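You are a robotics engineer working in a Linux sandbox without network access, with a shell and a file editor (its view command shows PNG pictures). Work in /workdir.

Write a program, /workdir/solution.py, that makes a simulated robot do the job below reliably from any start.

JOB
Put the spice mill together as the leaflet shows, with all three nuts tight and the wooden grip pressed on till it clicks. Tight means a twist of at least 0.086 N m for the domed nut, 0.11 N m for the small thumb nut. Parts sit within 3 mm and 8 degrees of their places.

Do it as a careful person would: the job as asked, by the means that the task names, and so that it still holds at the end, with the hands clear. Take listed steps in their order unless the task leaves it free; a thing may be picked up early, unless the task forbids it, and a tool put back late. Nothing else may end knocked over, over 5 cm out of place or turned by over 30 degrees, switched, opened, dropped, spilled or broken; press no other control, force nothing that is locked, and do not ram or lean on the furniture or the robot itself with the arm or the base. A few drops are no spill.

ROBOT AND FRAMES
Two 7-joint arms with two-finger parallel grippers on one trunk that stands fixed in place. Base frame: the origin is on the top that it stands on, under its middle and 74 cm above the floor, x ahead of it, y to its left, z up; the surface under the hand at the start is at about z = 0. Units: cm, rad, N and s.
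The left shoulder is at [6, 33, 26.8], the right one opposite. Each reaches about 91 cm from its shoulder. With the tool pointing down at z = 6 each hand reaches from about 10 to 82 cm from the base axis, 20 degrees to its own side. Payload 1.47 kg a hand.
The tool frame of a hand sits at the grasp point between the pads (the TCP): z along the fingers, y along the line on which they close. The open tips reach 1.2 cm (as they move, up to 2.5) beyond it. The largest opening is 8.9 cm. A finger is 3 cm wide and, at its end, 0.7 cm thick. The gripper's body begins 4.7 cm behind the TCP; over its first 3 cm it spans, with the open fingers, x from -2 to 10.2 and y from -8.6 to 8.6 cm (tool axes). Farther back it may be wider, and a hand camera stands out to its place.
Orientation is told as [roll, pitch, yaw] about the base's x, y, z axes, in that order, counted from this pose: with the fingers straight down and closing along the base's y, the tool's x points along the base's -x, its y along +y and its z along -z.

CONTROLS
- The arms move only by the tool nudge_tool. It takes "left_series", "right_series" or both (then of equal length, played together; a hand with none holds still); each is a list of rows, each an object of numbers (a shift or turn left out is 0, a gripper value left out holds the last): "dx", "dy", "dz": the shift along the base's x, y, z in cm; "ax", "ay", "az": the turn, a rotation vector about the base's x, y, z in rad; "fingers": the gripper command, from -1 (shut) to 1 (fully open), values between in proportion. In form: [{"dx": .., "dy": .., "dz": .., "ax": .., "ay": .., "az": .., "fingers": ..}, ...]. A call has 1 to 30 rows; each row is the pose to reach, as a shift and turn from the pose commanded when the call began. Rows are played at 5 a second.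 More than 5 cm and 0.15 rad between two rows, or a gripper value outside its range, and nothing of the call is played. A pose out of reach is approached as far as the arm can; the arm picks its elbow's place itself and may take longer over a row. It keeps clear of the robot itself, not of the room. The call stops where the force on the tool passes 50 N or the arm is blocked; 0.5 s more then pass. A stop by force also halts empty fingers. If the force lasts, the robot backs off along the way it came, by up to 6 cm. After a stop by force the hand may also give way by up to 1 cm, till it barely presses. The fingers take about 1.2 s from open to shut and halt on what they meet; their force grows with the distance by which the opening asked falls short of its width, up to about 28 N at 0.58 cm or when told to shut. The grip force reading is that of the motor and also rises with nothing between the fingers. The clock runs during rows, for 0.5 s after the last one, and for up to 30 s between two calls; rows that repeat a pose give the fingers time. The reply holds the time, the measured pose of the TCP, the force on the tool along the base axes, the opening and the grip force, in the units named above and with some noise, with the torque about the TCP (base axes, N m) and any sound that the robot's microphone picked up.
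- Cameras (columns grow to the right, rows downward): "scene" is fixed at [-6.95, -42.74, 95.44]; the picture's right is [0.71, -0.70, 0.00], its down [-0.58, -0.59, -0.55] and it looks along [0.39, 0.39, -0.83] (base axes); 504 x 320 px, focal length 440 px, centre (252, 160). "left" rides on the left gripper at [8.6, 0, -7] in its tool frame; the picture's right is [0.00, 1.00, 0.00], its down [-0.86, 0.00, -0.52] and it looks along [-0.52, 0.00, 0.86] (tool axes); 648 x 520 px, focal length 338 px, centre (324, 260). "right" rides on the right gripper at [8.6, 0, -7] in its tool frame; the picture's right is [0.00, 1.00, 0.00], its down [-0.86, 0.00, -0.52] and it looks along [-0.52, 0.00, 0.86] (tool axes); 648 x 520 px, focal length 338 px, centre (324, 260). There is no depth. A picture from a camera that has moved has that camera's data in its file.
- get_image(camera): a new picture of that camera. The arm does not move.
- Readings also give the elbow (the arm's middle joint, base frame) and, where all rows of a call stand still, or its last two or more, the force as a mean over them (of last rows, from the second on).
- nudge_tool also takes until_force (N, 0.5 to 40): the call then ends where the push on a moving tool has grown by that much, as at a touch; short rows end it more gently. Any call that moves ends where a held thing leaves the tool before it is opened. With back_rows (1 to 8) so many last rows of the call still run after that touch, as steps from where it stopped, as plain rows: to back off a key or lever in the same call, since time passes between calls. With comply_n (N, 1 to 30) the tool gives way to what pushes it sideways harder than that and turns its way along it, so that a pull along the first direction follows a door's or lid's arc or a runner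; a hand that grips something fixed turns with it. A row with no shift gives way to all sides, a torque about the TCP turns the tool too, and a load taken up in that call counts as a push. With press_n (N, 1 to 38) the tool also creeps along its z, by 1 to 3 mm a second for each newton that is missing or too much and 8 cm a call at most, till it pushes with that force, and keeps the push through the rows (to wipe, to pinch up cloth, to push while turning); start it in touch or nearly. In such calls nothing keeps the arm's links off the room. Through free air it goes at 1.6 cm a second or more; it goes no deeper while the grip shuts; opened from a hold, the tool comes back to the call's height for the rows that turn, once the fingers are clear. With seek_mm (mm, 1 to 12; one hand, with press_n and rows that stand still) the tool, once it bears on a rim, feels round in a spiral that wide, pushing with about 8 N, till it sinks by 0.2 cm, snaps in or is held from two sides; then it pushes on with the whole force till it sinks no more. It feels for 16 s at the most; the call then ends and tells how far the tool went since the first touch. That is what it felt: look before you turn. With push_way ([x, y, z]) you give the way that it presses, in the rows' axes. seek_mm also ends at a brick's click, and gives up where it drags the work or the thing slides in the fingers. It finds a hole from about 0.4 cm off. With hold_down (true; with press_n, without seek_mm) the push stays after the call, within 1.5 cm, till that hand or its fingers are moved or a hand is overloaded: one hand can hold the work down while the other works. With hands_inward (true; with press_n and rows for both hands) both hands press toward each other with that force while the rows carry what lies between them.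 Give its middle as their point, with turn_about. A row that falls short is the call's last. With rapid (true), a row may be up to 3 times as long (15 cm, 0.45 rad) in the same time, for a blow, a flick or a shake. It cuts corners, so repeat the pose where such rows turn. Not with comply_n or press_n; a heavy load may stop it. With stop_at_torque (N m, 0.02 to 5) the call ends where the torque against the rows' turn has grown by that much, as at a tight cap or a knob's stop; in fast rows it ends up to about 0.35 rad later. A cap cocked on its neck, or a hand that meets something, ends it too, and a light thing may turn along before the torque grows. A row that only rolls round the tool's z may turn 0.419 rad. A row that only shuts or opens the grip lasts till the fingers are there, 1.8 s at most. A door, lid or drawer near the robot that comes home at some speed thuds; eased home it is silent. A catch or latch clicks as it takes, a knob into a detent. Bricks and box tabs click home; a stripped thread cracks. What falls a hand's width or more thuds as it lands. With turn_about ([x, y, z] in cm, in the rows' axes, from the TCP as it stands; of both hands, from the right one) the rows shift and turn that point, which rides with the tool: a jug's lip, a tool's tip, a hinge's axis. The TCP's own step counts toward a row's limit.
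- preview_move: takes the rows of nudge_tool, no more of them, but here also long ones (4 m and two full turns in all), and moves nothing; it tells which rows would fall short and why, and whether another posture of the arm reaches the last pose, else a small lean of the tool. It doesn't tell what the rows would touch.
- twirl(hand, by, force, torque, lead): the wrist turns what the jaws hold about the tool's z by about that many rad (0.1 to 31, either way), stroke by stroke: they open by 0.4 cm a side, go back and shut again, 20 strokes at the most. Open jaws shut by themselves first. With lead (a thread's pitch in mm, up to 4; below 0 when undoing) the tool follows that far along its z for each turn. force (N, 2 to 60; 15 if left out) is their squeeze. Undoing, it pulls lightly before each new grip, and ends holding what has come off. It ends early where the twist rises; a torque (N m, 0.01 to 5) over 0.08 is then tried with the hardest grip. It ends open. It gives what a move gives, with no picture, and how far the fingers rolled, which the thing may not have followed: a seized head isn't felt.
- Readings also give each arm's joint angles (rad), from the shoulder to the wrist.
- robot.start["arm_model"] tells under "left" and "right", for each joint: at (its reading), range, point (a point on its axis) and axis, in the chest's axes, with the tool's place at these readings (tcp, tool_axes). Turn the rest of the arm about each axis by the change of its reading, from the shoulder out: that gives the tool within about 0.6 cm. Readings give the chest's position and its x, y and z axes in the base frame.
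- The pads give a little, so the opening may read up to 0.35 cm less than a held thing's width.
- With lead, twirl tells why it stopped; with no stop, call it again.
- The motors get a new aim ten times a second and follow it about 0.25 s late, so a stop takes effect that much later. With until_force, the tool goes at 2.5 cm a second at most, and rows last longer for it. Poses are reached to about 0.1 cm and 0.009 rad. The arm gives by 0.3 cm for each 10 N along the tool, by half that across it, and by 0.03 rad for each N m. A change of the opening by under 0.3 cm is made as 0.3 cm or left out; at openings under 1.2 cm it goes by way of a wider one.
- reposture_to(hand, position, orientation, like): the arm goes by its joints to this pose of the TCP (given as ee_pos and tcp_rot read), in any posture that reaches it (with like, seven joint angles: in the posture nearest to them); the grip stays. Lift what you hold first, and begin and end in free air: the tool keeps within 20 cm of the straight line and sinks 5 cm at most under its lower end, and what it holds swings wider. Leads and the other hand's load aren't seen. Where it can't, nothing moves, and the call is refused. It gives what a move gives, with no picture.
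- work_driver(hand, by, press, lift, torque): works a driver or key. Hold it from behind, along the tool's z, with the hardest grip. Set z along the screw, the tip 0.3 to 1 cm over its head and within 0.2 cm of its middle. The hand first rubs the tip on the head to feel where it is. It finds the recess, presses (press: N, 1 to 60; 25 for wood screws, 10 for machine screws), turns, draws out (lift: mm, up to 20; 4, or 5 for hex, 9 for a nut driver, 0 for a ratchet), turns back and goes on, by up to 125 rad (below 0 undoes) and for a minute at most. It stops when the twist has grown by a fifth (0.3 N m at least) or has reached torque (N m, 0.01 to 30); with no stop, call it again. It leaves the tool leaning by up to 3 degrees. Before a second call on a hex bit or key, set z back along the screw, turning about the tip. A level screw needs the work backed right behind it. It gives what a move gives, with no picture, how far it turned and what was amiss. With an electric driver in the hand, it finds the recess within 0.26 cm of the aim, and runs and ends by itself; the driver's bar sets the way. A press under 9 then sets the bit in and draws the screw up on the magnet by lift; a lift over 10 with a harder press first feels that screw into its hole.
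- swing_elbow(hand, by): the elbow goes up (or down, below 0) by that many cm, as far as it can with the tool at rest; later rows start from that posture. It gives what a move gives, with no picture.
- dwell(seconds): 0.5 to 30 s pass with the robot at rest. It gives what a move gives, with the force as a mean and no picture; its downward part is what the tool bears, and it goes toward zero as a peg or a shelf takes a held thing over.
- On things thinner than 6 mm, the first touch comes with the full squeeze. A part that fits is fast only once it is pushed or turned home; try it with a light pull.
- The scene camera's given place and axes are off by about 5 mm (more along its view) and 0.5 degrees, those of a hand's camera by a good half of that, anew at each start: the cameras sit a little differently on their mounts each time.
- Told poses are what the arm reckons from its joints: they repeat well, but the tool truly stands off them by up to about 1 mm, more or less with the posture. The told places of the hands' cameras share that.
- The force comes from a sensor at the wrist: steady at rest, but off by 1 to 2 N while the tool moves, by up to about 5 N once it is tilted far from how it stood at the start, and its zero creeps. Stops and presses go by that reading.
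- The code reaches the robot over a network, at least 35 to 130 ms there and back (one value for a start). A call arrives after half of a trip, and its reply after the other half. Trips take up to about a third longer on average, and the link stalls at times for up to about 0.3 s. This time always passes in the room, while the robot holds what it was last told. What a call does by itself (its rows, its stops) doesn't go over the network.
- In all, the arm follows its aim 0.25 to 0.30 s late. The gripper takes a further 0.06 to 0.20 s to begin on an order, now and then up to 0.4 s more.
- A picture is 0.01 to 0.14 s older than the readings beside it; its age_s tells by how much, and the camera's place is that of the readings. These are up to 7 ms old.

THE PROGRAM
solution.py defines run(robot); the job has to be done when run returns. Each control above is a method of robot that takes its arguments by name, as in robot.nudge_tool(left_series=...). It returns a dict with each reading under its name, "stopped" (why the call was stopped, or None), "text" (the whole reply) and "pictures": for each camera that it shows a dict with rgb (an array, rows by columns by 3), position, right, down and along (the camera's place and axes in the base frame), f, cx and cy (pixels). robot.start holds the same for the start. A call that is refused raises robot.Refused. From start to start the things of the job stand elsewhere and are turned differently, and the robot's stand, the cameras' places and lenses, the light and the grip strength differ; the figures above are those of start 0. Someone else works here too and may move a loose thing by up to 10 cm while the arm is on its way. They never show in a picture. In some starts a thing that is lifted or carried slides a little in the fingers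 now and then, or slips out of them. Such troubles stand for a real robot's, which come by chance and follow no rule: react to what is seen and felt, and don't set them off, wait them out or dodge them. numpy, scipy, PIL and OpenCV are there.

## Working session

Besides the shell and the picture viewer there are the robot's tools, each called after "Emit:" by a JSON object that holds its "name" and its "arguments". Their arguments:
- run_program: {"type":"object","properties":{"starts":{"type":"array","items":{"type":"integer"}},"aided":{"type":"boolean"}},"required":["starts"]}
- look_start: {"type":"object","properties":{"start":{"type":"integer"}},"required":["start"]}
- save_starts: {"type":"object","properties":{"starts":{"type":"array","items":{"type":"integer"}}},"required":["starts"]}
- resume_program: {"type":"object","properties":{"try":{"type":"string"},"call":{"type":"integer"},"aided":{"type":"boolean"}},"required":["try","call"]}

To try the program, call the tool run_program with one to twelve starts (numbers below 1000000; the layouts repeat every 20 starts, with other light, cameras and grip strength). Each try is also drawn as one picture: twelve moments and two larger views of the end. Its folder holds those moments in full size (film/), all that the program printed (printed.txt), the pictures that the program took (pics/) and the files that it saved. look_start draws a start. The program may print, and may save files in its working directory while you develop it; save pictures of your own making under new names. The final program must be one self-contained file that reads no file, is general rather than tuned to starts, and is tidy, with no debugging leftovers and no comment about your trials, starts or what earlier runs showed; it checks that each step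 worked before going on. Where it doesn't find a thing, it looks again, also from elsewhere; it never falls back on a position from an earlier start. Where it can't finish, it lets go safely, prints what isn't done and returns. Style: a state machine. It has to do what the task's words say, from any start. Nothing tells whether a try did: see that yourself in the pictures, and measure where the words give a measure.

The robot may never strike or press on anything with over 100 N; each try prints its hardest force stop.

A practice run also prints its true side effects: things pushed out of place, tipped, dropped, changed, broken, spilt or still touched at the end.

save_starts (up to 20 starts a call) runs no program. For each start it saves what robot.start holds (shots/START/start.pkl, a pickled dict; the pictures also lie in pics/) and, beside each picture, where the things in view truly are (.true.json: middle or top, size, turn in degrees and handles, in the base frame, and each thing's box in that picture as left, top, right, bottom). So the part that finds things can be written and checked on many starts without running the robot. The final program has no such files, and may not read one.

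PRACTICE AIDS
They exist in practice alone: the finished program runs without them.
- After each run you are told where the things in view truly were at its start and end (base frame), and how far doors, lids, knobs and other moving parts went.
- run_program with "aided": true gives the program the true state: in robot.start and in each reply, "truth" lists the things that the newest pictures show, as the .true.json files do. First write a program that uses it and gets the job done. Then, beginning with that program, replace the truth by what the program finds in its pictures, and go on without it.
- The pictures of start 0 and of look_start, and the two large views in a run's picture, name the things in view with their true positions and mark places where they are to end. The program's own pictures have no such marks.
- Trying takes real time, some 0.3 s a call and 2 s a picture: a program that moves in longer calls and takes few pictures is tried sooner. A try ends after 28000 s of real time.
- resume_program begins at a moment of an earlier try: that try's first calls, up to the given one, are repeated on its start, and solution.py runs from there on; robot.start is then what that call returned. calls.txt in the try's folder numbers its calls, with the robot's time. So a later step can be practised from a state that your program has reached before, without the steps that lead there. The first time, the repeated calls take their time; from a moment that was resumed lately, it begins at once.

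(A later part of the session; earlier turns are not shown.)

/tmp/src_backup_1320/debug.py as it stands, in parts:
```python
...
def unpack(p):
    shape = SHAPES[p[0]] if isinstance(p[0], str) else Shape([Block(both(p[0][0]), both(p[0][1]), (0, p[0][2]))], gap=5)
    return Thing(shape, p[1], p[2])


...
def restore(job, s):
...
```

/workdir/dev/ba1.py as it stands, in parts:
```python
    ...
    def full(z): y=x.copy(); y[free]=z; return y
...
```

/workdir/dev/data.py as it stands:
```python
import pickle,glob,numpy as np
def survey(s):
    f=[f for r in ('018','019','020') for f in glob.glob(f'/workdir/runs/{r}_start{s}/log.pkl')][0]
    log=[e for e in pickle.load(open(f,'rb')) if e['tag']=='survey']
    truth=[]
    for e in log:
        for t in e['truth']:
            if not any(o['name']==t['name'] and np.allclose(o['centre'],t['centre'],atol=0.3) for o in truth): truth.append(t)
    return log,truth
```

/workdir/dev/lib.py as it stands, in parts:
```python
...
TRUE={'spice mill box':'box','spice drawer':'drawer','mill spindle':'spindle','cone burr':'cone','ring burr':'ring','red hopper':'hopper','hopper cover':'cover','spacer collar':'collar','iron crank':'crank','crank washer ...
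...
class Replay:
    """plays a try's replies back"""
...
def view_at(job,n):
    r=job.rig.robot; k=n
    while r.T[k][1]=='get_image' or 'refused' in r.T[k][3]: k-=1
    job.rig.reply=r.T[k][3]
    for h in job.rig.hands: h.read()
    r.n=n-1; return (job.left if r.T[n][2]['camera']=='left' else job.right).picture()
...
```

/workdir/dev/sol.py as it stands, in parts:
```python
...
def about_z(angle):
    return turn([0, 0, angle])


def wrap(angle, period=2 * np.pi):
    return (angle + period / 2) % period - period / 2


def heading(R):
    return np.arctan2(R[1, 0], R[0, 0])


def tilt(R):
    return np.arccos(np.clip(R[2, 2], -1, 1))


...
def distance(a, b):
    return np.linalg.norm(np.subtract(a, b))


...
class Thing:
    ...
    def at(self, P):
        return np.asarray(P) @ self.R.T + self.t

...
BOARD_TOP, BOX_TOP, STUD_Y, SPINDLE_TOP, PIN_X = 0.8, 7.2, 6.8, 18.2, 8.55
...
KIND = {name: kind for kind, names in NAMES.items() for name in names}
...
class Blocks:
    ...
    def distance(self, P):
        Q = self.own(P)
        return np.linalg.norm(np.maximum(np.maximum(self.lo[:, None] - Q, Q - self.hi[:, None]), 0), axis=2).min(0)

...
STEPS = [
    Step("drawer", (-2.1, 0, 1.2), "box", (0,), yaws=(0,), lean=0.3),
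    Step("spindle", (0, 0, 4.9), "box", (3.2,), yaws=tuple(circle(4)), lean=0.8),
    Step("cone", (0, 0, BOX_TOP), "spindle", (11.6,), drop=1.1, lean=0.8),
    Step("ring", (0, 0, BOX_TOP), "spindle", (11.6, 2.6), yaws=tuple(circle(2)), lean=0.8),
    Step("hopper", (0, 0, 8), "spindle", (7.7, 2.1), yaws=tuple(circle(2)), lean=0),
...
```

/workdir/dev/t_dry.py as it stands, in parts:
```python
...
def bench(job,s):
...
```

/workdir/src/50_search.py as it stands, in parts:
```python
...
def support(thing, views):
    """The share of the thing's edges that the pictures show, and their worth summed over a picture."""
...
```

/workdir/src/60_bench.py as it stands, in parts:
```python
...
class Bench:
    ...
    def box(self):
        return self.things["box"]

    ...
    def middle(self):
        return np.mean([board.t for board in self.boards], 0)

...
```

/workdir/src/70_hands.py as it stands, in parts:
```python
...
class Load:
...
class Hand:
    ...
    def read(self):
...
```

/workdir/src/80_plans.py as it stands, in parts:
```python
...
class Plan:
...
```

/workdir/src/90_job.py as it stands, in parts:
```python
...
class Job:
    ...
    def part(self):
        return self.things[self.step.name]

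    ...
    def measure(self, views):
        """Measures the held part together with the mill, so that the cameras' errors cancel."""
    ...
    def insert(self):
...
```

```bash
cd /workdir; cat src/50_search.py; cat dev/t_dry.py dev/dry_all.sh dev/build.py; cat /tmp/b.txt | tail -3; ls -la /tmp/meas*
```

```text
# ---------------------------------------------------------------- searching for things

class Relief:
    """How strongly the pictures agree on a level edge, for each place in a region and each direction."""
    WAYS, RISE = 8, 0.6

    def __init__(self, views, lo, hi, cell):
        self.views, self.lo, self.cell = views, np.array(lo, float), cell
        self.size = np.ceil((np.array(hi) - lo) / cell).astype(int)
        self.layers, self.sight = {}, {}

    def covers(self, point):
        return ((point[:2] > self.lo - 4) & (point[:2] < self.lo + self.size * self.cell + 4)).all()

    def weights(self, z):
        """For each picture, how well it sees each place at about this height."""
        z = 3 * (z // 3) + 1.5
        if z not in self.sight:
            coarse = self.size // 5 + 1
            axes = [self.lo[k] + (np.arange(coarse[k]) + 0.5) * self.size[k] * self.cell / coarse[k] for k in (0, 1)]
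            P = np.stack(np.meshgrid(*axes, [z], indexing="ij"), -1).reshape(-1, 3)
            maps = [view.sees(P) * np.maximum(unit(view.eye - P)[:, 2], 0) ** 2 for view in self.views]
            self.sight[z] = [m.reshape(coarse).astype(np.float32) for m in maps]
        return [cv2.resize(m, self.size[::-1]) for m in self.sight[z]]

    def layer(self, level):
        if level not in self.layers:
            z = level * self.RISE
            total, weights = np.zeros((self.WAYS, *self.size), np.float32), self.weights(z)
            for view, weight in zip(self.views, weights):
                uv, along, strength = view.edgels
                a, b = (ray * (z - view.eye[2]) / np.minimum(ray[:, 2:], -1e-3)
                        for ray in (view.rays(uv), view.rays(uv + along)))
                cells = np.round(((a + view.eye)[:, :2] - self.lo) / self.cell).astype(int)
                k = np.flatnonzero(((cells >= 0) & (cells < self.size)).all(1))
                k = k[np.argsort(strength[k])]
                marks = np.zeros(total.shape, np.float32)
                way = self.way(b[k] - a[k])
                for step, share in ((-1, 0.6), (1, 0.6), (0, 1)):
                    marks[(way + step) % self.WAYS, cells[k, 0], cells[k, 1]] = share * strength[k]
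                for plane, marked in zip(total, marks):
                    plane += weight * np.maximum(marked, 0.75 * cv2.dilate(marked, np.ones((3, 3))))
            total /= sum(weights) + 0.4
            self.layers[level] = (255 * np.maximum(total - 0.5 * total.mean(0), 0)).astype(np.uint8)
        return self.layers[level]

    def way(self, along):
        return np.round(np.arctan2(along[:, 1], along[:, 0]) * self.WAYS / np.pi).astype(int) % self.WAYS

    def score(self, thing):
        """How well the thing's edges are met when it is shifted to each place."""
        P, along, _, length, contour = thing.shape.edges(thing.own(thing.middle + 300 * UP))
        P, along = thing.at(P), along @ thing.R.T
        share = np.cumsum(length * np.hypot(along[:, 0], along[:, 1]) * np.where(contour, 1, 0.5) * (P[:, 2] < self.ceiling))
        k = np.searchsorted(share, (np.arange(64) + 0.5) / 64 * share[-1])
        total = np.zeros(self.size, np.uint16)
        for (i, j), z, way in zip(np.round(P[k, :2] / self.cell).astype(int), P[k, 2], self.way(along[k])):
            source = self.layer(int(round(z / self.RISE)))[way, max(i, 0):self.size[0] + min(i, 0), max(j, 0):self.size[1] + min(j, 0)]
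            total[max(-i, 0):max(-i, 0) + source.shape[0], max(-j, 0):max(-j, 0) + source.shape[1]] += source
        return (total >> 6).astype(np.uint8)

    def peaks(self, poses, count, each, taken=()):
        """A thing's few best poses at each of the best places that are not taken."""
        self.ceiling = min(pose.t[2] for pose in poses) + 9
        maps = np.zeros((len(poses), *self.size), np.uint8)
        for k, pose in enumerate(poses):
            maps[k] = self.score(pose)
        best, reach, places = maps.max(0), int(0.8 / self.cell), []
        for thing in taken:
            cells = np.round((thing.skin[:, :2] - self.lo) / self.cell).astype(np.int32)
            cv2.fillConvexPoly(best, cv2.convexHull(cells[:, ::-1].copy()), 0)
        for _ in range(count):
            i, j = np.unravel_index(best.argmax(), best.shape)
            i0, j0 = max(i - reach, 0), max(j - reach, 0)
            window = maps[:, i0:i + reach + 1, j0:j + reach + 1]
            places.append([])
            for k in np.argsort(window.max((1, 2)))[::-1][:each]:
                spot = self.lo + self.cell * np.add(np.unravel_index(window[k].argmax(), window.shape[1:]), (i0, j0))
                places[-1].append(poses[k].moved([*spot, 0]))
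            best[max(i - 2 * reach, 0):i + 2 * reach + 1, max(j - 2 * reach, 0):j + 2 * reach + 1] = 0
        return places


def resting(shape, R, floor):
    """The shape turned by R, with its middle over the origin and its lowest point on the floor."""
    return Thing(shape, R, [*-(R @ shape.middle)[:2], floor - (shape.skin @ R[2]).min()])


def leanings(*rings):
    return [turn(angle * np.array([np.cos(a), np.sin(a), 0])) for angle, count in rings for a in circle(count)]


@lru_cache(None)
def poses_of(name, floors=(0, BOARD_TOP)):
    """The ways in which a thing may stand or lie."""
    if name in ("box", "board"):
        return [resting(SHAPES[name], about_z(a), 0) for a in circle(96)[:48]]
    if name == "leaflet":
        return [resting(SHAPES[name], about_z(a), 0) for a in np.linspace(-0.3, 0.3, 16)]
    tipped = leanings((0, 1), (0.35, 6))
    if name == "drawer":
        turns = [about_z(a) for a in circle(48)]
    elif name == "hopper":
        turns = [lean @ about_z(a) for a in circle(36)[:18] for lean in leanings((0, 1), (0.2, 4))]
    elif name == "crank":
        turns = [about_z(a) @ turn(v) for a in circle(40)
                 for v in ([0, 0, 0], [0.55, 0, 0], [-0.55, 0, 0], [0, 0.17, 0], [0, -0.17, 0], [np.pi, 0, 0])]
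    elif name == "spindle":
        turns = leanings((np.pi / 2, 48))
    elif name == "ring":
        turns = [lean @ about_z(a) for a in circle(8)[:4] for lean in tipped + leanings((np.pi, 1))]
    elif name in ("cover", "washer"):
        turns = tipped + leanings((2.8, 6) if name == "cover" else (0.7, 8))
    else:
        turns = tipped + leanings((0.65, 10), (1.15, 12), (np.pi / 2, 16), (2.4, 10), (np.pi, 1))
    return [resting(SHAPES[name], R, floor) for R in turns for floor in floors]


def support(thing, views):
    """The share of the thing's edges that the pictures show, and their worth summed over a picture."""
    found = whole = count = 0
    for view in views:
        P, uv, normal, length, contour = outline(thing, view)
        if len(P) < 8:
            continue
        along = normal[:, ::-1] * [1, -1]
        line = sample(view.tone, uv[:, None] + normal[:, None] * np.array([-1.2, -0.6, 0, 0.6, 1.2])[:, None])
        across = (((line[:, 2:] - line[:, :3]) / 1.2) ** 2).sum(2).max(1)
        ends = sample(view.tone, uv[:, None] + along[:, None] * np.array([-0.8, 0.8])[:, None])
        askew = (((ends[:, 1] - ends[:, 0]) / 1.6) ** 2).sum(1)
        weight = length * np.where(contour, 1, 0.5)
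        found, whole, count = found + weight @ (across / (across + 6 * askew + 0.5)), whole + weight.sum(), count + 1
    return (found / whole, (found - 0.3 * whole) / (count + 0.5)) if count else (0, 0)


def best_views(thing, views):
    """Up to five pictures that show the thing largest and most freely."""
    P = thing.dots(20)
    worth = [view.sees(P, thing.shape).mean() / distance(view.eye, thing.middle) for view in views]
    return [views[k] for k in np.argsort(worth)[::-1][:5] if worth[k] > 0]


def best_of(things, views):
    return max(things, key=lambda thing: support(thing, views)[1])


def tint(colours, wood):
    """Lightness, redness and yellowness against the table's wood."""
    return (colours - wood) @ np.array([[1 / 3, 1, 0], [1 / 3, -1, 1], [1 / 3, 0, -1]])


def shade(thing, views, woods):
    P = thing.dots(150)
    seen = [tint(view.colours(P[~thing.hides(P, view.eye)], thing.shape), woods[view.side]) for view in views]
    seen = [np.median(tints, 0) for tints in seen if len(tints) > 5]
    return np.median(seen, 0) if seen else np.full(3, 9.0)


def wood_colour(views):
    P = np.stack(np.meshgrid(np.linspace(5, 50, 30), np.linspace(-55, 55, 60), [0]), -1).reshape(-1, 3)
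    colours = np.vstack([view.colours(P) for view in views])
    warmth = colours[:, 0] - colours[:, 2]
    low, high = np.percentile(warmth, [50, 85])
    return np.median(colours[(warmth > low) & (warmth < high)], 0)


def keyed(kind, thing, views):
    """The part turned about its axis to where the pictures show its tabs or its square."""
    key, period = KEYS[kind]
    angles = np.arange(-0.5, 0.5, 0.05 / period) * period
    seen = best_of([Thing(key, thing.R @ about_z(a), thing.t) for a in angles], views)
    return Thing(thing.shape, seen.R, thing.t)


from lib import *
import lib,os
class Fake:
    class Refused(Exception): pass
    def __init__(s):
        s.start=S0; s.r={k:v for k,v in S0.items() if k!='pictures'}; s.n=0; s.strokes=0; s.pics=0
    def set(s,side,p,R,q):
        s.r.update({side+'_ee_pos':p,side+'_tcp_rot':to_angles(R),side+'_joint angles':q})
    def nudge_tool(s,left_series=None,right_series=None,**o):
        side='left' if left_series else 'right'; rows=left_series or right_series; s.n+=1
        assert len(rows)<=30,len(rows); s.last=(side,{k:round(v,2) for k,v in rows[-1].items()})
        p0=np.array(s.r[side+'_ee_pos']); R0=from_angles(s.r[side+'_tcp_rot']); q=np.array(s.r[side+'_joint angles']); text=''; pl,Rl=p0,R0
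        for row in rows:
            p=p0+[row['dx'],row['dy'],row['dz']]; R=turn([row['ax'],row['ay'],row['az']])@R0
            a=turn_vector(Rl.T@R); assert distance(p,pl)<=5 and (np.linalg.norm(a)<=0.15 or (np.hypot(*a[:2])<1e-3 and abs(a[2])<0.419)),(p-pl,a); pl,Rl=p,R
            q2=CH[side].inverse(p,R,q,0.0)
            if q2 is None: text='out of reach'; break
            if s.state=='PUSH_HOME' and s.job.target().own(p)[0]>-6.95 and p[2]<6: break
            q=q2; s.set(side,p,R,q)
            if 'fingers' in row:
                w=(row['fingers']+1)*4.45
                if w==0 and s.state in('GRASP','SCREW'): w=s.job.plan.pinch.band.width
                s.r[side+'_grip_width']=w
        s.r.update(text=text,stopped='torque' if 'stop_at_torque' in o else None,heard='snap'); s.r[side+'_ft_torque']=[0,0,.2]; s.r[side+'_ft_force']=[0,0,-3*(s.state=='START_THREAD')]
        return dict(s.r)
    def reposture_to(s,hand,position,orientation,like):
        s.last=(hand,np.round(position,1),np.round(orientation,2),np.round(like,2)); s.n+=1; p=np.array(position); R=from_angles(orientation); q=CH[hand].inverse(p,R,np.array(like))
        if q is None: raise s.Refused('no posture')
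        s.set(hand,p,R,q); s.r['stopped']=None; return dict(s.r)
    def get_image(s,camera):
        s.pics+=1
        R=from_angles(s.r[camera+'_tcp_rot']); p=np.array(s.r[camera+'_ee_pos'])
        return {'pictures':{camera:dict(rgb=np.zeros((520,648,3),np.uint8),position=p+R@CAMERA_AT,right=R[:,1],down=R@[-.855,0,-.518],along=R@[-.518,0,.855],f=338,cx=324,cy=260)}}
lib.refine=lambda t,*a,**k:t; lib.support=lambda t,v:(0.7,5); lib.best_of=lambda t,v:t[0]; lib.keyed=lambda k,t,v:t; lib.adjust=lambda t,*a:t
def locate(b,name,views):
    t=b.things[name]
    if KIND[name] in SAME_WAY_UP and t.R[2,2]<0: t=t.moved(R=turn(np.pi*t.R[:,0]))
    if KIND[name] in ROUND: t=Thing(t.shape,about_z(np.arctan2(t.R[1,2],t.R[0,2]))@about_y(tilt(t.R)),t.t)
    b.things[name]=t; return True
Bench.locate=locate; Bench.swung=staticmethod(lambda c,v:c)
def bench(job,s):
    th,bo=pickle.load(open(f'/tmp/bench{s}.pkl','rb')); b=job.bench; tr=survey_data(s)[1]
    b.boards=[Thing(SHAPES['board'],*x) for x in bo]
    for n,(R,t) in th.items(): b.things[n]=Thing(Shape([Block(both(10),both(7),(0,7.5))],gap=5) if 'nap' in n else SHAPES[KIND.get(n,n)],R,t)
    if 'collar' not in th: b.things['collar']=Thing(SHAPES['collar'],about_z(-.7)@about_y(.49),[46.7,-53,.56])
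    for n,k in KIND.items():
        t=b.things[n]; e,tt=err(tr,k,t)
        if k in KEPT_ON: b.things[n]=Thing(t.shape,np.eye(3),b.things[KEPT_ON[k]].t); continue
        g=b.ground(n)
        if tt<3 or tt>177: b.things[n]=g.stand(t,np.pi*(tt>90))
        else:
            if k in ROUND: t=t.moved(R=about_z(np.arctan2(t.R[1,2],t.R[0,2]))@about_y(np.radians(tt))@t.R.T)
            b.things[n]=t
for s in map(int,sys.argv[1:]):
    r=Fake(); job=Job(r); r.job=job; bench(job,s); out=[]; T=Counter()
    for st in State:
        def wrapd(f,name):
            def g():
                r.state=name; t0=time.process_time()
                try: n=f()
                except Trouble as e:
                    import traceback; print(name,e,[f'{x.name}:{x.lineno}' for x in traceback.extract_tb(e.__traceback__)[1:]],[(h.p.round(1),h.q.round(2)) for h in job.rig.hands],r.last); raise SystemExit
                finally: T[name]+=time.process_time()-t0
                if name=='CHOOSE':
                    p=job.plan; R=p.pinch.pose(p.spin,job.part)[1]
                    out.append(f"{job.step.name[:5]}:{p.hand.side[0]}{'' if p.to_seat else '>DOWN'} {p.cost:.1f} l{p.pinch.lean:.1f}"+(f" o{p.opening-p.pinch.band.width:.1f}" if p.opening-p.pinch.band.width<1 else '')+(f" d{p.goal.drop:.1f}" if p.goal.drop else ''))
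                if name=='CHOOSE' and os.environ.get('V'): print(out[-1],round(time.process_time()-t0),job.part.t,p.goal.thing.t,flush=True)
                if name=='CARRY' and job.hand.other.parked: out.append('NOHELPER')
                return n
            return g
        if st is not State.FINISH: setattr(job,st.name.lower(),wrapd(getattr(job,st.name.lower()),st.name))
    print('---',s); job.run(State.SQUARE_BOX); print('; '.join(out)); print(r.n,r.pics,{k:round(v) for k,v in T.items() if v>1},flush=True)
export OMP_NUM_THREADS=1 OPENBLAS_NUM_THREADS=1
cd /workdir
echo "$@" | tr ' ' '\n' | xargs -P2 -I{} sh -c 'timeout 200 python dev/t_dry.py {} > /tmp/dry{}.txt 2>&1'
for s in "$@"; do tail -4 /tmp/dry$s.txt; done
import glob,sys
def source(debug=None):
    s=''.join(open(f).read() for f in sorted(glob.glob('/workdir/src/[0-9]*.py')))
    for d in (debug.split(',') if debug else []): s+='\n\n'+open(f'/workdir/src/{d}.py').read()
    return s.rstrip('\n')+'\n'
if __name__=='__main__':
    s=source(sys.argv[1] if len(sys.argv)>1 else None)
    for a in sys.argv[2:]:
        k=a.split('=')[0]; assert f'\n{k} = None\n' in s; s=s.replace(f'\n{k} = None\n',f'\n{k} = {a.split("=",1)[1]}\n')
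    compile(s,'s','exec'); open('/workdir/solution.py','w').write(s)
CARRY: the left hand was stopped: stopped in row 8 (left hand): the held thing left the tool; the commanded pose is now the measured one
CARRY: the ring slipped out
028_start37 91
-rw-r--r-- 1 agent agent 1226281 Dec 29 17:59 /tmp/meas_a.pkl
```

```bash
cd /workdir; export OMP_NUM_THREADS=1 OPENBLAS_NUM_THREADS=1; python - <<'E'
import sys; sys.path.insert(0,'dev')
from lib import *
D=pickle.load(open('/tmp/meas_a.pkl','rb'))
print(len(D)); print(Counter((e['folder'],e['step']) for e in D))
e=D[5]; print({k:v for k,v in e.items() if k not in('snap','truth')}); print(e['truth'][:3])
E
sleep 60; ls -la /tmp/meas*; cat dev/t_meas.py
```

```text
138
Counter({('028_start27', 'ring'): 23, ('028_start29', 'cover'): 13, ('028_start20', 'right thumb nut'): 11, ('028_start20', 'ring'): 6, ('028_start20', 'spindle'): 4, ('028_start20', 'washer'): 4, ('028_start25', 'drawer'): 4, ('028_start25', 'spindle'): 4, ('028_start20', 'crank'): 3, ('028_start20', 'domed nut'): 3, ('028_start20', 'grip'): 3, ('028_start23', 'spindle'): 3, ('028_start23', 'ring'): 3, ('028_start23', 'crank'): 3, ('028_start23', 'domed nut'): 3, ('028_start25', 'ring'): 3, ('028_start29', 'ring'): 3, ('028_start20', 'drawer'): 2, ('028_start20', 'cone'): 2, ('028_start20', 'cover'): 2, ('028_start20', 'collar'): 2, ('028_start23', 'drawer'): 2, ('028_start23', 'cone'): 2, ('028_start23', 'hopper'): 2, ('028_start23', 'cover'): 2, ('028_start23', 'grip'): 2, ('028_start25', 'cone'): 2, ('028_start25', 'hopper'): 2, ('028_start25', 'left thumb nut'): 2, ('028_start25', 'right thumb nut'): 2, ('028_start27', 'drawer'): 2, ('028_start27', 'spindle'): 2, ('028_start27', 'cone'): 2, ('028_start29', 'drawer'): 2, ('028_start29', 'cone'): 2, ('028_start29',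 'left thumb nut'): 2, ('028_start29', 'right thumb nut'): 2, ('028_start23', 'washer'): 1, ('028_start29', 'hopper'): 1})
{'folder': '028_start20', 'n': 100, 'count': 2, 'step': 'spindle', 'side': 'left', 'anchor': ('spindle', array([[-0.5 , -0.87, -0.  ],
       [-0.87,  0.5 , -0.  ],
       [-0.  ,  0.  , -1.  ]]), array([-0.05, -0.  , 12.06])), 'width': 1.2, 'first': False, 'stage': 0, 'old': ('spindle', array([[ 0.97, -0.23, -0.  ],
       [ 0.23,  0.97, -0.  ],
       [ 0.  ,  0.  ,  1.  ]]), array([38.4 ,  3.79,  7.02])), 'oldbox': ('box', array([[ 1.  , -0.04, -0.  ],
       [ 0.04,  1.  , -0.  ],
       [ 0.  ,  0.  ,  1.  ]]), array([38.37,  3.72,  0.  ]))}
[{'name': 'spice mill box', 'centre': [38.5, 3.7, 4.8], 'size': [17.6, 13.0, 9.5], 'yaw': -88.0, 'tilt': 0, 'foot_top_z': [0.0, 9.5]}, {'name': 'spice drawer', 'centre': [36.4, 3.6, 2.8], 'size': [5.6, 11.0, 3.2], 'yaw': -88.0, 'tilt': 0, 'foot_top_z': [1.2, 4.4]}, {'name': 'mill spindle', 'centre': [38.5, 3.7, 16.6], 'size': [1.2, 1.2, 13.3], 'yaw': -60.0, 'tilt': 0, 'foot_top_z': [10.0, 23.3]}]
-rw-r--r-- 1 agent agent 1226281 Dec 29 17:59 /tmp/meas_a.pkl
-rw-r--r-- 1 agent agent  853779 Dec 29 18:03 /tmp/meas_b.pkl
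"""replay a try and show the fits after each measure between two calls: folder from to"""
from lib import *
folder,a,b=sys.argv[1],int(sys.argv[2]),int(sys.argv[3])
job=job_at(folder,a); r=job.rig.robot; ims=[]
old=job.measure
def measure(views):
    try: old(views)
    finally:
        if r.n>=a:
            sp=job.things.get('spindle'); bx=job.bench.box; tr={TRUE.get(t['name']):t for t in r.truth}
            print(r.n,compare(job,r.truth,job.step.name),'| box',bx.middle[:2]-tr['box']['centre'][:2],round(np.degrees(heading(bx.R)),1),tr['box']['yaw']+90,'| top-box',(sp.at([0,0,13.3])-bx.t)[:2],'foot',(sp.t-bx.t)[:2],'true mid',np.subtract(tr['spindle']['centre'],tr['box']['centre'])[:2] if 'spindle' in tr else '',round(support(sp,views)[0],2))
            foc=job.part.middle+np.array(list(product((-1,1),repeat=3)))*max(job.part.shape.radius*.7,2)-[0,0,1]
            ims.extend(overlay(v,[job.part,sp,bx],focus=foc,size=420,margin=1) for v in views)
        if r.n>=b: raise EOFError
job.measure=measure
try: job.run(State.NEXT_PART)
except EOFError as e: print(e)
ims=ims[-8:]
cv2.imwrite('/workdir/m1.png',np.vstack([np.hstack(ims[k::2]) for k in (0,1)]))
```

```bash
cd /workdir; export OMP_NUM_THREADS=1 OPENBLAS_NUM_THREADS=1; cat > dev/t_eval.py <<'E'
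"""runs Job.measure on the recorded moments: out.pkl part/of"""
from lib import *
D=pickle.load(open('/tmp/meas_a.pkl','rb'))+pickle.load(open('/tmp/meas_b.pkl','rb'))
JOBS={}
def setup(e):
    f=e['folder']
    if f not in JOBS: JOBS.clear(); JOBS[f]=Job(Replay(f,0))
    job=JOBS[f]; r=job.rig.robot
    for h in job.rig.hands: h.load=None
    restore(job,e['snap']); job.step=next(s for s in STEPS if s.name==e['step'])
    hand=job.left if e['side']=='left' else job.right
    job.plan=Plan(0,hand,None,0,0,None,None,True); job.stage=e['stage']
    a=unpack(e['anchor']); hand.load=Load(e['step'],e['width'],a,a)
    truth={}
    views=[]
    for n in range(e['n']-e['count']+1,e['n']+1):
        views.append(view_at(job,n)); 
        for t in r.T[n][3].get('truth') or []: truth.setdefault(TRUE.get(t['name']),{})[tuple(t['centre'])]=t
    return job,views,truth
def error(job,truth,part,box):
    ts=truth.get(KIND[job.step.name])
    if not ts or 'box' not in truth: return np.full(3,np.nan),np.nan
    t=min(ts.values(),key=lambda t:distance(t['centre'],part.middle)); b=next(iter(truth['box'].values()))
    tb=np.array(b['centre']); 
    if 'thumb' in job.step.name:
        y=STUD_Y*(1 if 'left' in job.step.name else -1); yaw=np.radians(b['yaw']+90); yaw=heading(box.R)+wrap(yaw-heading(box.R),np.pi)
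        if abs(yaw-heading(box.R))<0.012: yaw=heading(box.R)
        d=(part.middle-box.at([0,y,0]))-(np.array(t['centre'])-tb-about_z(yaw)@[0,y,0])
    else: d=(part.middle-box.t)-(np.array(t['centre'])-tb)
    d[2]=part.middle[2]-t['centre'][2]
    return d,t['tilt']
if __name__=='__main__':
    k,m=map(int,sys.argv[2].split('/')); out={}
    folders=sorted({e['folder'] for e in D})[k::m]
    anchor=None
    for i,e in enumerate(D):
        if e['folder'] not in folders: continue
        job,views,truth=setup(e); load=job.hand.load
        if not e['first'] and anchor: load.anchor=load.thing=anchor; job.hand.read()
        held=job.part; t0=time.process_time(); job.notes={}
        try: job.measure(views); ok=True
        except Trouble: ok=False
        anchor=load.anchor
        out[i]=dict(ok=ok,held=error(job,truth,held,job.bench.box)[0],new=error(job,truth,job.part,job.bench.box)[0],tt=error(job,truth,job.part,job.bench.box)[1],tilt=np.degrees(tilt(job.part.R)),heldtilt=np.degrees(tilt(held.R)),
                    old=error(job,truth,unpack(e['old']),unpack(e['oldbox']))[0] if 'old' in e else np.full(3,np.nan),cpu=time.process_time()-t0,sup=support(job.part,views)[0],notes=job.notes)
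    pickle.dump(out,open(sys.argv[1],'wb'))
E
cat > dev/t_evalshow.py <<'E'
import pickle,sys,numpy as np
np.set_printoptions(precision=2,suppress=True,linewidth=200)
D=pickle.load(open('/tmp/meas_a.pkl','rb'))+pickle.load(open('/tmp/meas_b.pkl','rb'))
R={**pickle.load(open('/tmp/ev0.pkl','rb')),**pickle.load(open('/tmp/ev1.pkl','rb'))}
lim=float(sys.argv[1]) if len(sys.argv)>1 else .17
h=lambda d:np.hypot(*d[:2])
by={}
for i in sorted(R):
    e,r=D[i],R[i]; by.setdefault(e['step'].replace('left ','').replace('right ',''),[]).append([h(r['held']),h(r['old']),h(r['new']),r['cpu']])
    if h(r['new'])>lim or not r['ok'] or abs(r['tilt']-r['tt'])>3.5 or abs(r['new'][2])>.25:
        print(i,e['folder'][9:],e['n'],e['step'][:9],'v',e['count'],'F'*e['first'],'st',e['stage'],'OK' if r['ok'] else 'LOST','held',r['held'],'old %.2f'%h(r['old']),'new',r['new'],'tilt %.0f/%.0f/%s'%(r['heldtilt'],r['tilt'],r['tt']),'sup %.2f'%r['sup'],r['notes'])
for k,v in by.items():
    v=np.array(v); print(f'{k:10s}',len(v),'median',np.nanmedian(v,0),'p90',np.nanpercentile(v,90,axis=0))
E
(python dev/t_eval.py /tmp/ev0.pkl 0/2 & python dev/t_eval.py /tmp/ev1.pkl 1/2; wait) 2>&1 | tail; python dev/t_evalshow.py 0.2
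```

```text
0 20 48 drawer v 2 F st 0 OK held [-0.26  0.12  0.03] old 0.29 new [-0.28  0.1  -0.01] tilt 0/0/0 sup 0.47 {}
1 20 52 drawer v 2  st 0 OK held [-0.24  0.13 -0.04] old 0.22 new [-0.27  0.2  -0.31] tilt 0/0/0 sup 0.50 {}
3 20 94 spindle v 2  st 0 OK held [ 0.18  0.04 -0.12] old 0.11 new [ 0.18 -0.01 -1.03] tilt 0/0/1 sup 0.54 {}
10 20 188 ring v 2  st 1 OK held [ 0.21 -0.03  0.02] old 0.22 new [ 0.16  0.72 -0.2 ] tilt 0/0/1 sup 0.41 {}
11 20 191 ring v 2  st 1 OK held [ 0.26  0.04 -0.02] old 0.24 new [ 0.27 -0.02  0.01] tilt 3/3/2 sup 0.47 {}
12 20 206 ring v 2  st 1 OK held [ 0.31 -0.29 -0.01] old 0.30 new [ 0.31 -0.   -0.05] tilt 3/3/4 sup 0.50 {}
13 20 209 ring v 2  st 1 OK held [ 0.36 -0.19  0.01] old 0.37 new [ 0.38  0.02 -0.02] tilt 3/3/3 sup 0.47 {}
14 20 568 right thu v 2 F st 0 OK held [0.15 0.09 0.02] old 0.51 new [-0.05  0.22 -0.1 ] tilt 0/0/1 sup 0.48 {}
15 20 572 right thu v 2  st 0 OK held [ 0.11  0.02 -0.03] old nan new [-0.11  0.18 -0.16] tilt 0/0/1 sup 0.43 {}
17 20 583 right thu v 2  st 0 OK held [ 0.1   0.05 -0.04] old 0.27 new [-0.12  0.2  -0.15] tilt 0/0/1 sup 0.42 {}
18 20 596 right thu v 2  st 0 OK held [ 0.09  0.12 -0.01] old nan new [-0.12  0.28 -0.16] tilt 0/0/1 sup 0.41 {}
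19 20 603 right thu v 2  st 0 OK held [0.12 0.13 0.02] old 0.28 new [-0.21  0.37 -0.23] tilt 0/0/1 sup 0.46 {}
20 20 607 right thu v 2  st 0 OK held [ 0.15  0.09 -0.07] old nan new [-0.14  0.29 -0.27] tilt 0/0/1 sup 0.42 {}
21 20 632 right thu v 2 F st 0 OK held [0.12 0.05 0.01] old 0.21 new [-0.31  0.34 -0.33] tilt 0/0/1 sup 0.50 {}
22 20 636 right thu v 2  st 0 OK held [0.14 0.06 0.  ] old 0.15 new [-0.3   0.36 -0.38] tilt 0/0/1 sup 0.39 {}
23 20 639 right thu v 2  st 0 OK held [0.07 0.07 0.05] old 0.16 new [-0.17  0.23 -0.12] tilt 0/0/1 sup 0.41 {}
24 20 652 right thu v 2  st 0 OK held [ 0.13 -0.01 -0.07] old 0.04 new [-0.15  0.16 -0.27] tilt 0/0/3 sup 0.49 {}
32 20 868 washer v 2 F st 0 OK held [ 0.17 -0.04 -0.02] old 0.44 new [ 0.14 -0.42 -0.12] tilt 0/0/0 sup 0.82 {}
33 20 872 washer v 2  st 0 OK held [ 0.1  0.  -0.1] old 0.41 new [ 0.06 -0.39 -0.18] tilt 0/0/0 sup 0.75 {}
36 20 954 domed nut v 2 F st 0 OK held [ 0.08  0.13 -0.04] old 0.38 new [-0.13  0.37 -0.33] tilt 0/0/0 sup 0.39 {}
39 20 1098 grip v 2 F st 0 OK held [ 0.16 -0.02 -0.13] old 0.15 new [ 0.14  0.03 -0.03] tilt 1/1/5 sup 0.71 {}
40 20 1102 grip v 2  st 0 OK held [ 0.17 -0.07 -0.11] old 0.20 new [ 0.18 -0.09 -0.1 ] tilt 2/8/4 sup 0.72 {}
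41 20 1105 grip v 2  st 0 OK held [ 0.19 -0.06 -0.05] old 0.23 new [0.16 0.02 0.05] tilt 7/7/3 sup 0.64 {}
47 23 133 cone v 2 F st 0 OK held [0.08 0.01 0.03] old 0.21 new [ 0.2  -0.06  0.01] tilt 0/0/0 sup 0.80 {}
60 23 702 domed nut v 2 F st 0 OK held [ 0.2   0.05 -0.02] old 0.25 new [ 0.25 -0.07  0.13] tilt 0/0/0 sup 0.54 {}
65 25 48 drawer v 2 F st 0 OK held [-0.24  0.05 -0.  ] old 0.24 new [-0.24  0.03  0.02] tilt 0/0/0 sup 0.46 {}
66 25 52 drawer v 2  st 0 OK held [-0.31 -0.01  0.02] old 0.29 new [-0.33 -0.04  0.02] tilt 0/0/0 sup 0.53 {}
67 25 62 drawer v 2  st 0 OK held [-0.33  0.   -0.04] old 0.39 new [-0.37 -0.    0.04] tilt 0/0/0 sup 0.53 {}
69 25 109 spindle v 2 F st 0 OK held [ 0.03  0.22 -0.06] old 0.22 new [0.09 0.23 0.03] tilt 0/0/1 sup 0.44 {}
70 25 113 spindle v 2  st 0 OK held [ 0.09  0.13 -0.03] old 0.17 new [ 0.14  0.02 -0.73] tilt 0/1/1 sup 0.62 {}
71 25 116 spindle v 2  st 0 OK held [0.08 0.14 0.  ] old 0.16 new [-0.29  0.04 -0.47] tilt 0/0/1 sup 0.56 {}
72 25 119 spindle v 2  st 0 OK held [ 0.05  0.21 -0.05] old 0.13 new [0.12 0.2  0.1 ] tilt 0/0/1 sup 0.48 {}
74 25 156 cone v 2  st 0 OK held [-0.06  0.18  0.06] old 0.33 new [-0.09  0.19  0.05] tilt 4/4/4 sup 0.55 {}
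75 25 218 ring v 2 F st 0 OK held [-0.12  0.12 -0.06] old 0.15 new [-0.11  0.19 -0.06] tilt 0/0/0 sup 0.62 {}
77 25 230 ring v 2  st 1 OK held [-0.23  0.06 -0.01] old 0.10 new [-0.15  0.16 -0.03] tilt 0/1/1 sup 0.61 {}
82 25 466 right thu v 2 F st 0 LOST held [ 0.36  0.1  -0.05] old nan new [ 0.36  0.1  -0.05] tilt 0/0/1 sup 0.18 {}
83 25 472 right thu v 2  st 0 LOST held [ 0.27  0.11 -0.03] old nan new [ 0.27  0.11 -0.03] tilt 0/0/1 sup 0.17 {}
86 27 117 spindle v 2 F st 0 OK held [ 0.18 -0.   -0.12] old 0.23 new [ 0.2   0.11 -0.25] tilt 0/0/1 sup 0.61 {}
87 27 121 spindle v 2  st 0 OK held [ 0.2  -0.02 -0.09] old 0.21 new [ 0.2   0.07 -0.15] tilt 0/0/1 sup 0.59 {}
88 27 154 cone v 2 F st 0 OK held [ 0.13  0.32 -0.01] old 0.21 new [0.2  0.13 0.01] tilt 0/0/0 sup 0.79 {}
89 27 158 cone v 2  st 0 OK held [ 0.09  0.21 -0.05] old 0.20 new [ 0.2  -0.03 -0.01] tilt 0/0/0 sup 0.73 {}
97 27 245 ring v 2  st 1 OK held [0.16 0.35 0.18] old 0.20 new [ 0.19 -0.14  0.13] tilt 1/11/11 sup 0.60 {}
98 27 248 ring v 2  st 1 OK held [0.08 0.36 0.22] old 0.22 new [ 0.2  -0.06  0.28] tilt 3/3/8 sup 0.45 {}
99 27 263 ring v 2  st 1 OK held [-0.01  0.4   0.2 ] old 0.14 new [ 0.12 -0.09  0.27] tilt 3/3/8 sup 0.46 {}
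100 27 278 ring v 2  st 1 OK held [0.09 0.36 0.09] old 0.14 new [ 0.16 -0.07  0.15] tilt 3/5/9 sup 0.52 {}
101 27 281 ring v 2  st 1 OK held [0.07 0.33 0.24] old 0.12 new [ 0.15 -0.13  0.21] tilt 13/4/1 sup 0.50 {}
102 27 296 ring v 2  st 1 OK held [0.12 0.38 0.17] old 0.21 new [ 0.23 -0.1   0.51] tilt 13/13/3 sup 0.37 {}
103 27 311 ring v 2  st 1 OK held [0.09 0.43 0.16] old 0.18 new [ 0.23 -0.21  0.48] tilt 13/13/4 sup 0.37 {}
104 27 326 ring v 2  st 1 OK held [0.15 0.44 0.19] old 0.20 new [ 0.21 -0.08  0.18] tilt 13/2/5 sup 0.62 {}
106 27 344 ring v 2  st 1 LOST held [0.05 0.42 0.19] old 0.11 new [0.05 0.42 0.19] tilt 18/18/1 sup 0.27 {}
107 27 359 ring v 2  st 1 LOST held [0.13 0.36 0.18] old 0.24 new [0.13 0.36 0.18] tilt 17/17/5 sup 0.33 {}
108 27 362 ring v 2  st 1 OK held [0.14 0.44 0.15] old 0.15 new [0.18 0.38 0.06] tilt 24/5/1 sup 0.53 {}
109 27 365 ring v 2  st 1 OK held [0.1  0.36 0.18] old 0.17 new [0.08 0.4  0.09] tilt 23/5/1 sup 0.56 {}
110 27 380 ring v 2  st 1 OK held [0.1  0.44 0.19] old 0.20 new [0.19 0.08 0.48] tilt 23/8/5 sup 0.46 {}
111 27 383 ring v 2  st 1 OK held [0.09 0.44 0.13] old 0.19 new [0.13 0.22 0.43] tilt 23/7/5 sup 0.48 {}
112 27 386 ring v 2  st 1 OK held [-0.13  0.23  0.21] old 0.16 new [0.17 0.1  0.29] tilt 22/1/5 sup 0.50 {}
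116 29 133 cone v 2  st 0 LOST held [-0.02  0.07 -0.03] old 0.09 new [-0.02  0.07 -0.03] tilt 0/0/1 sup 0.34 {}
139 30 55 drawer v 2  st 0 OK held [ 0.08  0.1  -0.03] old 0.27 new [-0.38  0.11 -0.29] tilt 0/0/0 sup 0.49 {}
140 30 58 drawer v 2  st 0 OK held [0.07 0.06 0.01] old 0.11 new [-0.33  0.   -0.18] tilt 0/0/0 sup 0.48 {}
144 30 105 spindle v 2  st 0 OK held [ 0.17 -0.04 -0.04] old 0.13 new [ 0.1  -0.07 -0.85] tilt 1/1/0 sup 0.55 {}
149 30 189 ring v 2  st 1 OK held [ 0.16  0.04 -0.01] old 0.62 new [ 0.38  0.65 -0.1 ] tilt 0/0/0 sup 0.43 {}
151 30 195 ring v 2  st 1 OK held [ 0.18  0.06 -0.02] old 0.20 new [0.24 0.3  0.02] tilt 0/2/0 sup 0.53 {}
152 30 245 hopper v 2 F st 0 OK held [ 0.12 -0.04  0.02] old 0.12 new [ 0.15 -0.07  0.33] tilt 0/0/0 sup 0.44 {}
153 30 249 hopper v 2  st 0 OK held [ 0.12  0.08 -0.03] old 0.12 new [0.13 0.03 0.26] tilt 1/1/1 sup 0.45 {}
161 33 107 spindle v 2  st 0 OK held [ 0.19  0.09 -0.08] old 0.09 new [ 0.09  0.03 -0.96] tilt 0/0/0 sup 0.63 {}
163 33 143 cone v 2  st 0 OK held [ 0.14  0.17 -0.02] old 0.16 new [ 0.18  0.15 -0.02] tilt 0/0/0 sup 0.74 {}
165 33 183 ring v 2  st 0 OK held [0.11 0.15 0.01] old 0.18 new [0.17 0.11 0.  ] tilt 0/2/0 sup 0.73 {}
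169 33 228 hopper v 2 F st 0 LOST held [-0.01 -0.01  0.01] old 0.07 new [-0.01 -0.01  0.01] tilt 0/0/0 sup 0.35 {}
174 34 52 drawer v 2  st 0 OK held [ 0.01  0.12 -0.05] old 0.08 new [-0.35  0.16 -0.17] tilt 0/0/0 sup 0.51 {}
179 34 184 ring v 2  st 1 OK held [0.2  0.04 0.05] old 0.06 new [-0.09  0.55 -0.06] tilt 0/0/0 sup 0.43 {}
180 34 216 hopper v 2 F st 0 OK held [ 0.24  0.07 -0.06] old 0.13 new [0.13 0.03 0.29] tilt 0/0/0 sup 0.41 {}
181 34 220 hopper v 2  st 0 OK held [0.21 0.11 0.01] old 0.09 new [0.21 0.09 0.09] tilt 0/6/0 sup 0.42 {}
192 34 827 washer v 2 F st 0 OK held [ 0.06 -0.09 -0.01] old 0.40 new [ 0.07 -0.38 -0.01] tilt 0/0/0 sup 0.79 {}
193 34 831 washer v 2  st 0 OK held [ 0.06 -0.09 -0.04] old 0.82 new [ 0.08 -0.42 -0.05] tilt 0/0/0 sup 0.75 {}
194 34 834 washer v 2  st 0 OK held [ 0.02 -0.07 -0.05] old 0.79 new [ 0.03 -0.36 -0.04] tilt 0/0/0 sup 0.77 {}
195 34 849 washer v 2  st 0 OK held [ 0.07 -0.05 -0.11] old 0.15 new [0.03 0.22 0.13] tilt 0/4/6 sup 0.67 {}
197 34 867 washer v 2  st 0 OK held [ 0.08 -0.06 -0.03] old 0.09 new [ 0.09 -0.31 -0.01] tilt 4/2/2 sup 0.69 {}
198 34 870 washer v 2  st 0 OK held [ 0.07 -0.13  0.  ] old 0.03 new [ 0.06 -0.21  0.1 ] tilt 5/1/1 sup 0.72 {}
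199 34 873 washer v 2  st 0 OK held [ 0.03 -0.06 -0.05] old 0.06 new [-0.04  0.64  0.41] tilt 5/2/1 sup 0.61 {}
200 34 888 washer v 2  st 0 OK held [ 0.15 -0.09 -0.08] old 0.18 new [0.08 0.52 0.35] tilt 5/2/2 sup 0.73 {}
201 34 903 washer v 2  st 0 OK held [ 0.1  -0.07 -0.03] old 0.10 new [ 0.11 -0.24  0.12] tilt 5/5/1 sup 0.58 {}
203 34 921 washer v 2  st 0 OK held [ 0.11 -0.12 -0.09] old 0.12 new [0.04 0.53 0.36] tilt 5/2/2 sup 0.72 {}
204 34 936 washer v 2  st 0 OK held [ 0.18 -0.11 -0.01] old 0.16 new [ 0.26 -0.93 -0.12] tilt 5/5/1 sup 0.61 {}
205 34 951 washer v 2  st 0 OK held [ 0.11 -0.14 -0.08] old 0.14 new [ 0.12 -0.24  0.14] tilt 5/5/1 sup 0.59 {}
206 34 966 washer v 2  st 0 OK held [ 0.12 -0.1  -0.11] old 0.12 new [ 0.13 -0.19  0.11] tilt 5/5/1 sup 0.56 {}
207 34 981 washer v 2  st 0 OK held [ 0.09 -0.09 -0.05] old 0.07 new [0.02 0.57 0.4 ] tilt 5/2/1 sup 0.75 {}
208 34 996 washer v 2  st 0 OK held [ 0.13 -0.12 -0.05] old 0.15 new [0.07 0.54 0.42] tilt 5/2/1 sup 0.73 {}
212 36 258 spindle v 2 F st 0 OK held [0.   0.05 0.1 ] old 0.08 new [0.01 0.12 0.52] tilt 0/0/0 sup 0.63 {}
213 36 262 spindle v 2  st 0 OK held [0.13 0.04 0.09] old 0.14 new [ 0.11  0.08 -0.74] tilt 0/0/1 sup 0.63 {}
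216 36 299 cone v 2 F st 0 OK held [0.19 0.24 0.3 ] old 0.20 new [0.19 0.32 0.28] tilt 0/0/1 sup 0.59 {}
217 36 303 cone v 2  st 0 OK held [ 0.14 -0.05  0.34] old 0.17 new [ 0.14 -0.05  0.35] tilt 0/0/1 sup 0.59 {}
218 37 48 drawer v 2 F st 0 OK held [0.   0.23 0.01] old 0.20 new [ 0.02  0.21 -0.  ] tilt 0/0/0 sup 0.51 {}
220 37 89 spindle v 2 F st 0 OK held [ 0.11  0.08 -0.01] old 0.21 new [0.17 0.12 0.12] tilt 0/0/1 sup 0.71 {}
228 37 314 left thum v 2  st 0 OK held [ 0.09  0.09 -0.06] old 0.21 new [-0.09  0.24  0.31] tilt 0/0/0 sup 0.62 {}
drawer     27 median [0.13 0.12 0.14 0.27] p90 [0.28 0.28 0.35 0.3 ]
spindle    24 median [0.15 0.14 0.14 0.27] p90 [0.22 0.21 0.23 0.29]
cone       20 median [0.11 0.14 0.15 0.25] p90 [0.27 0.22 0.23 0.26]
ring       54 median [0.27 0.15 0.19 0.48] p90 [0.43 0.24 0.4  0.52]
thumb nut  29 median [0.13 0.15 0.17 0.17] p90 [0.22 0.26 0.38 0.2 ]
cover      19 median [0.1  0.15 0.15 0.22] p90 [0.12 0.18 0.18 0.24]
collar     4 median [0.16 0.1  0.08 0.17] p90 [0.18 0.14 0.14 0.18]
crank      10 median [0.11 0.11 0.12 0.34] p90 [0.15 0.15 0.15 0.35]
washer     23 median [0.15 0.15 0.32 0.4 ] p90 [0.19 0.44 0.56 2.11]
domed nut  6 median [0.15 0.19 0.17 0.46] p90 [0.19 0.32 0.32 0.47]
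grip       5 median [0.16 0.15 0.15 0.42] p90 [0.19 0.22 0.18 0.46]
hopper     11 median [0.11 0.12 0.13 0.51] p90 [0.23 0.15 0.16 0.54]
```

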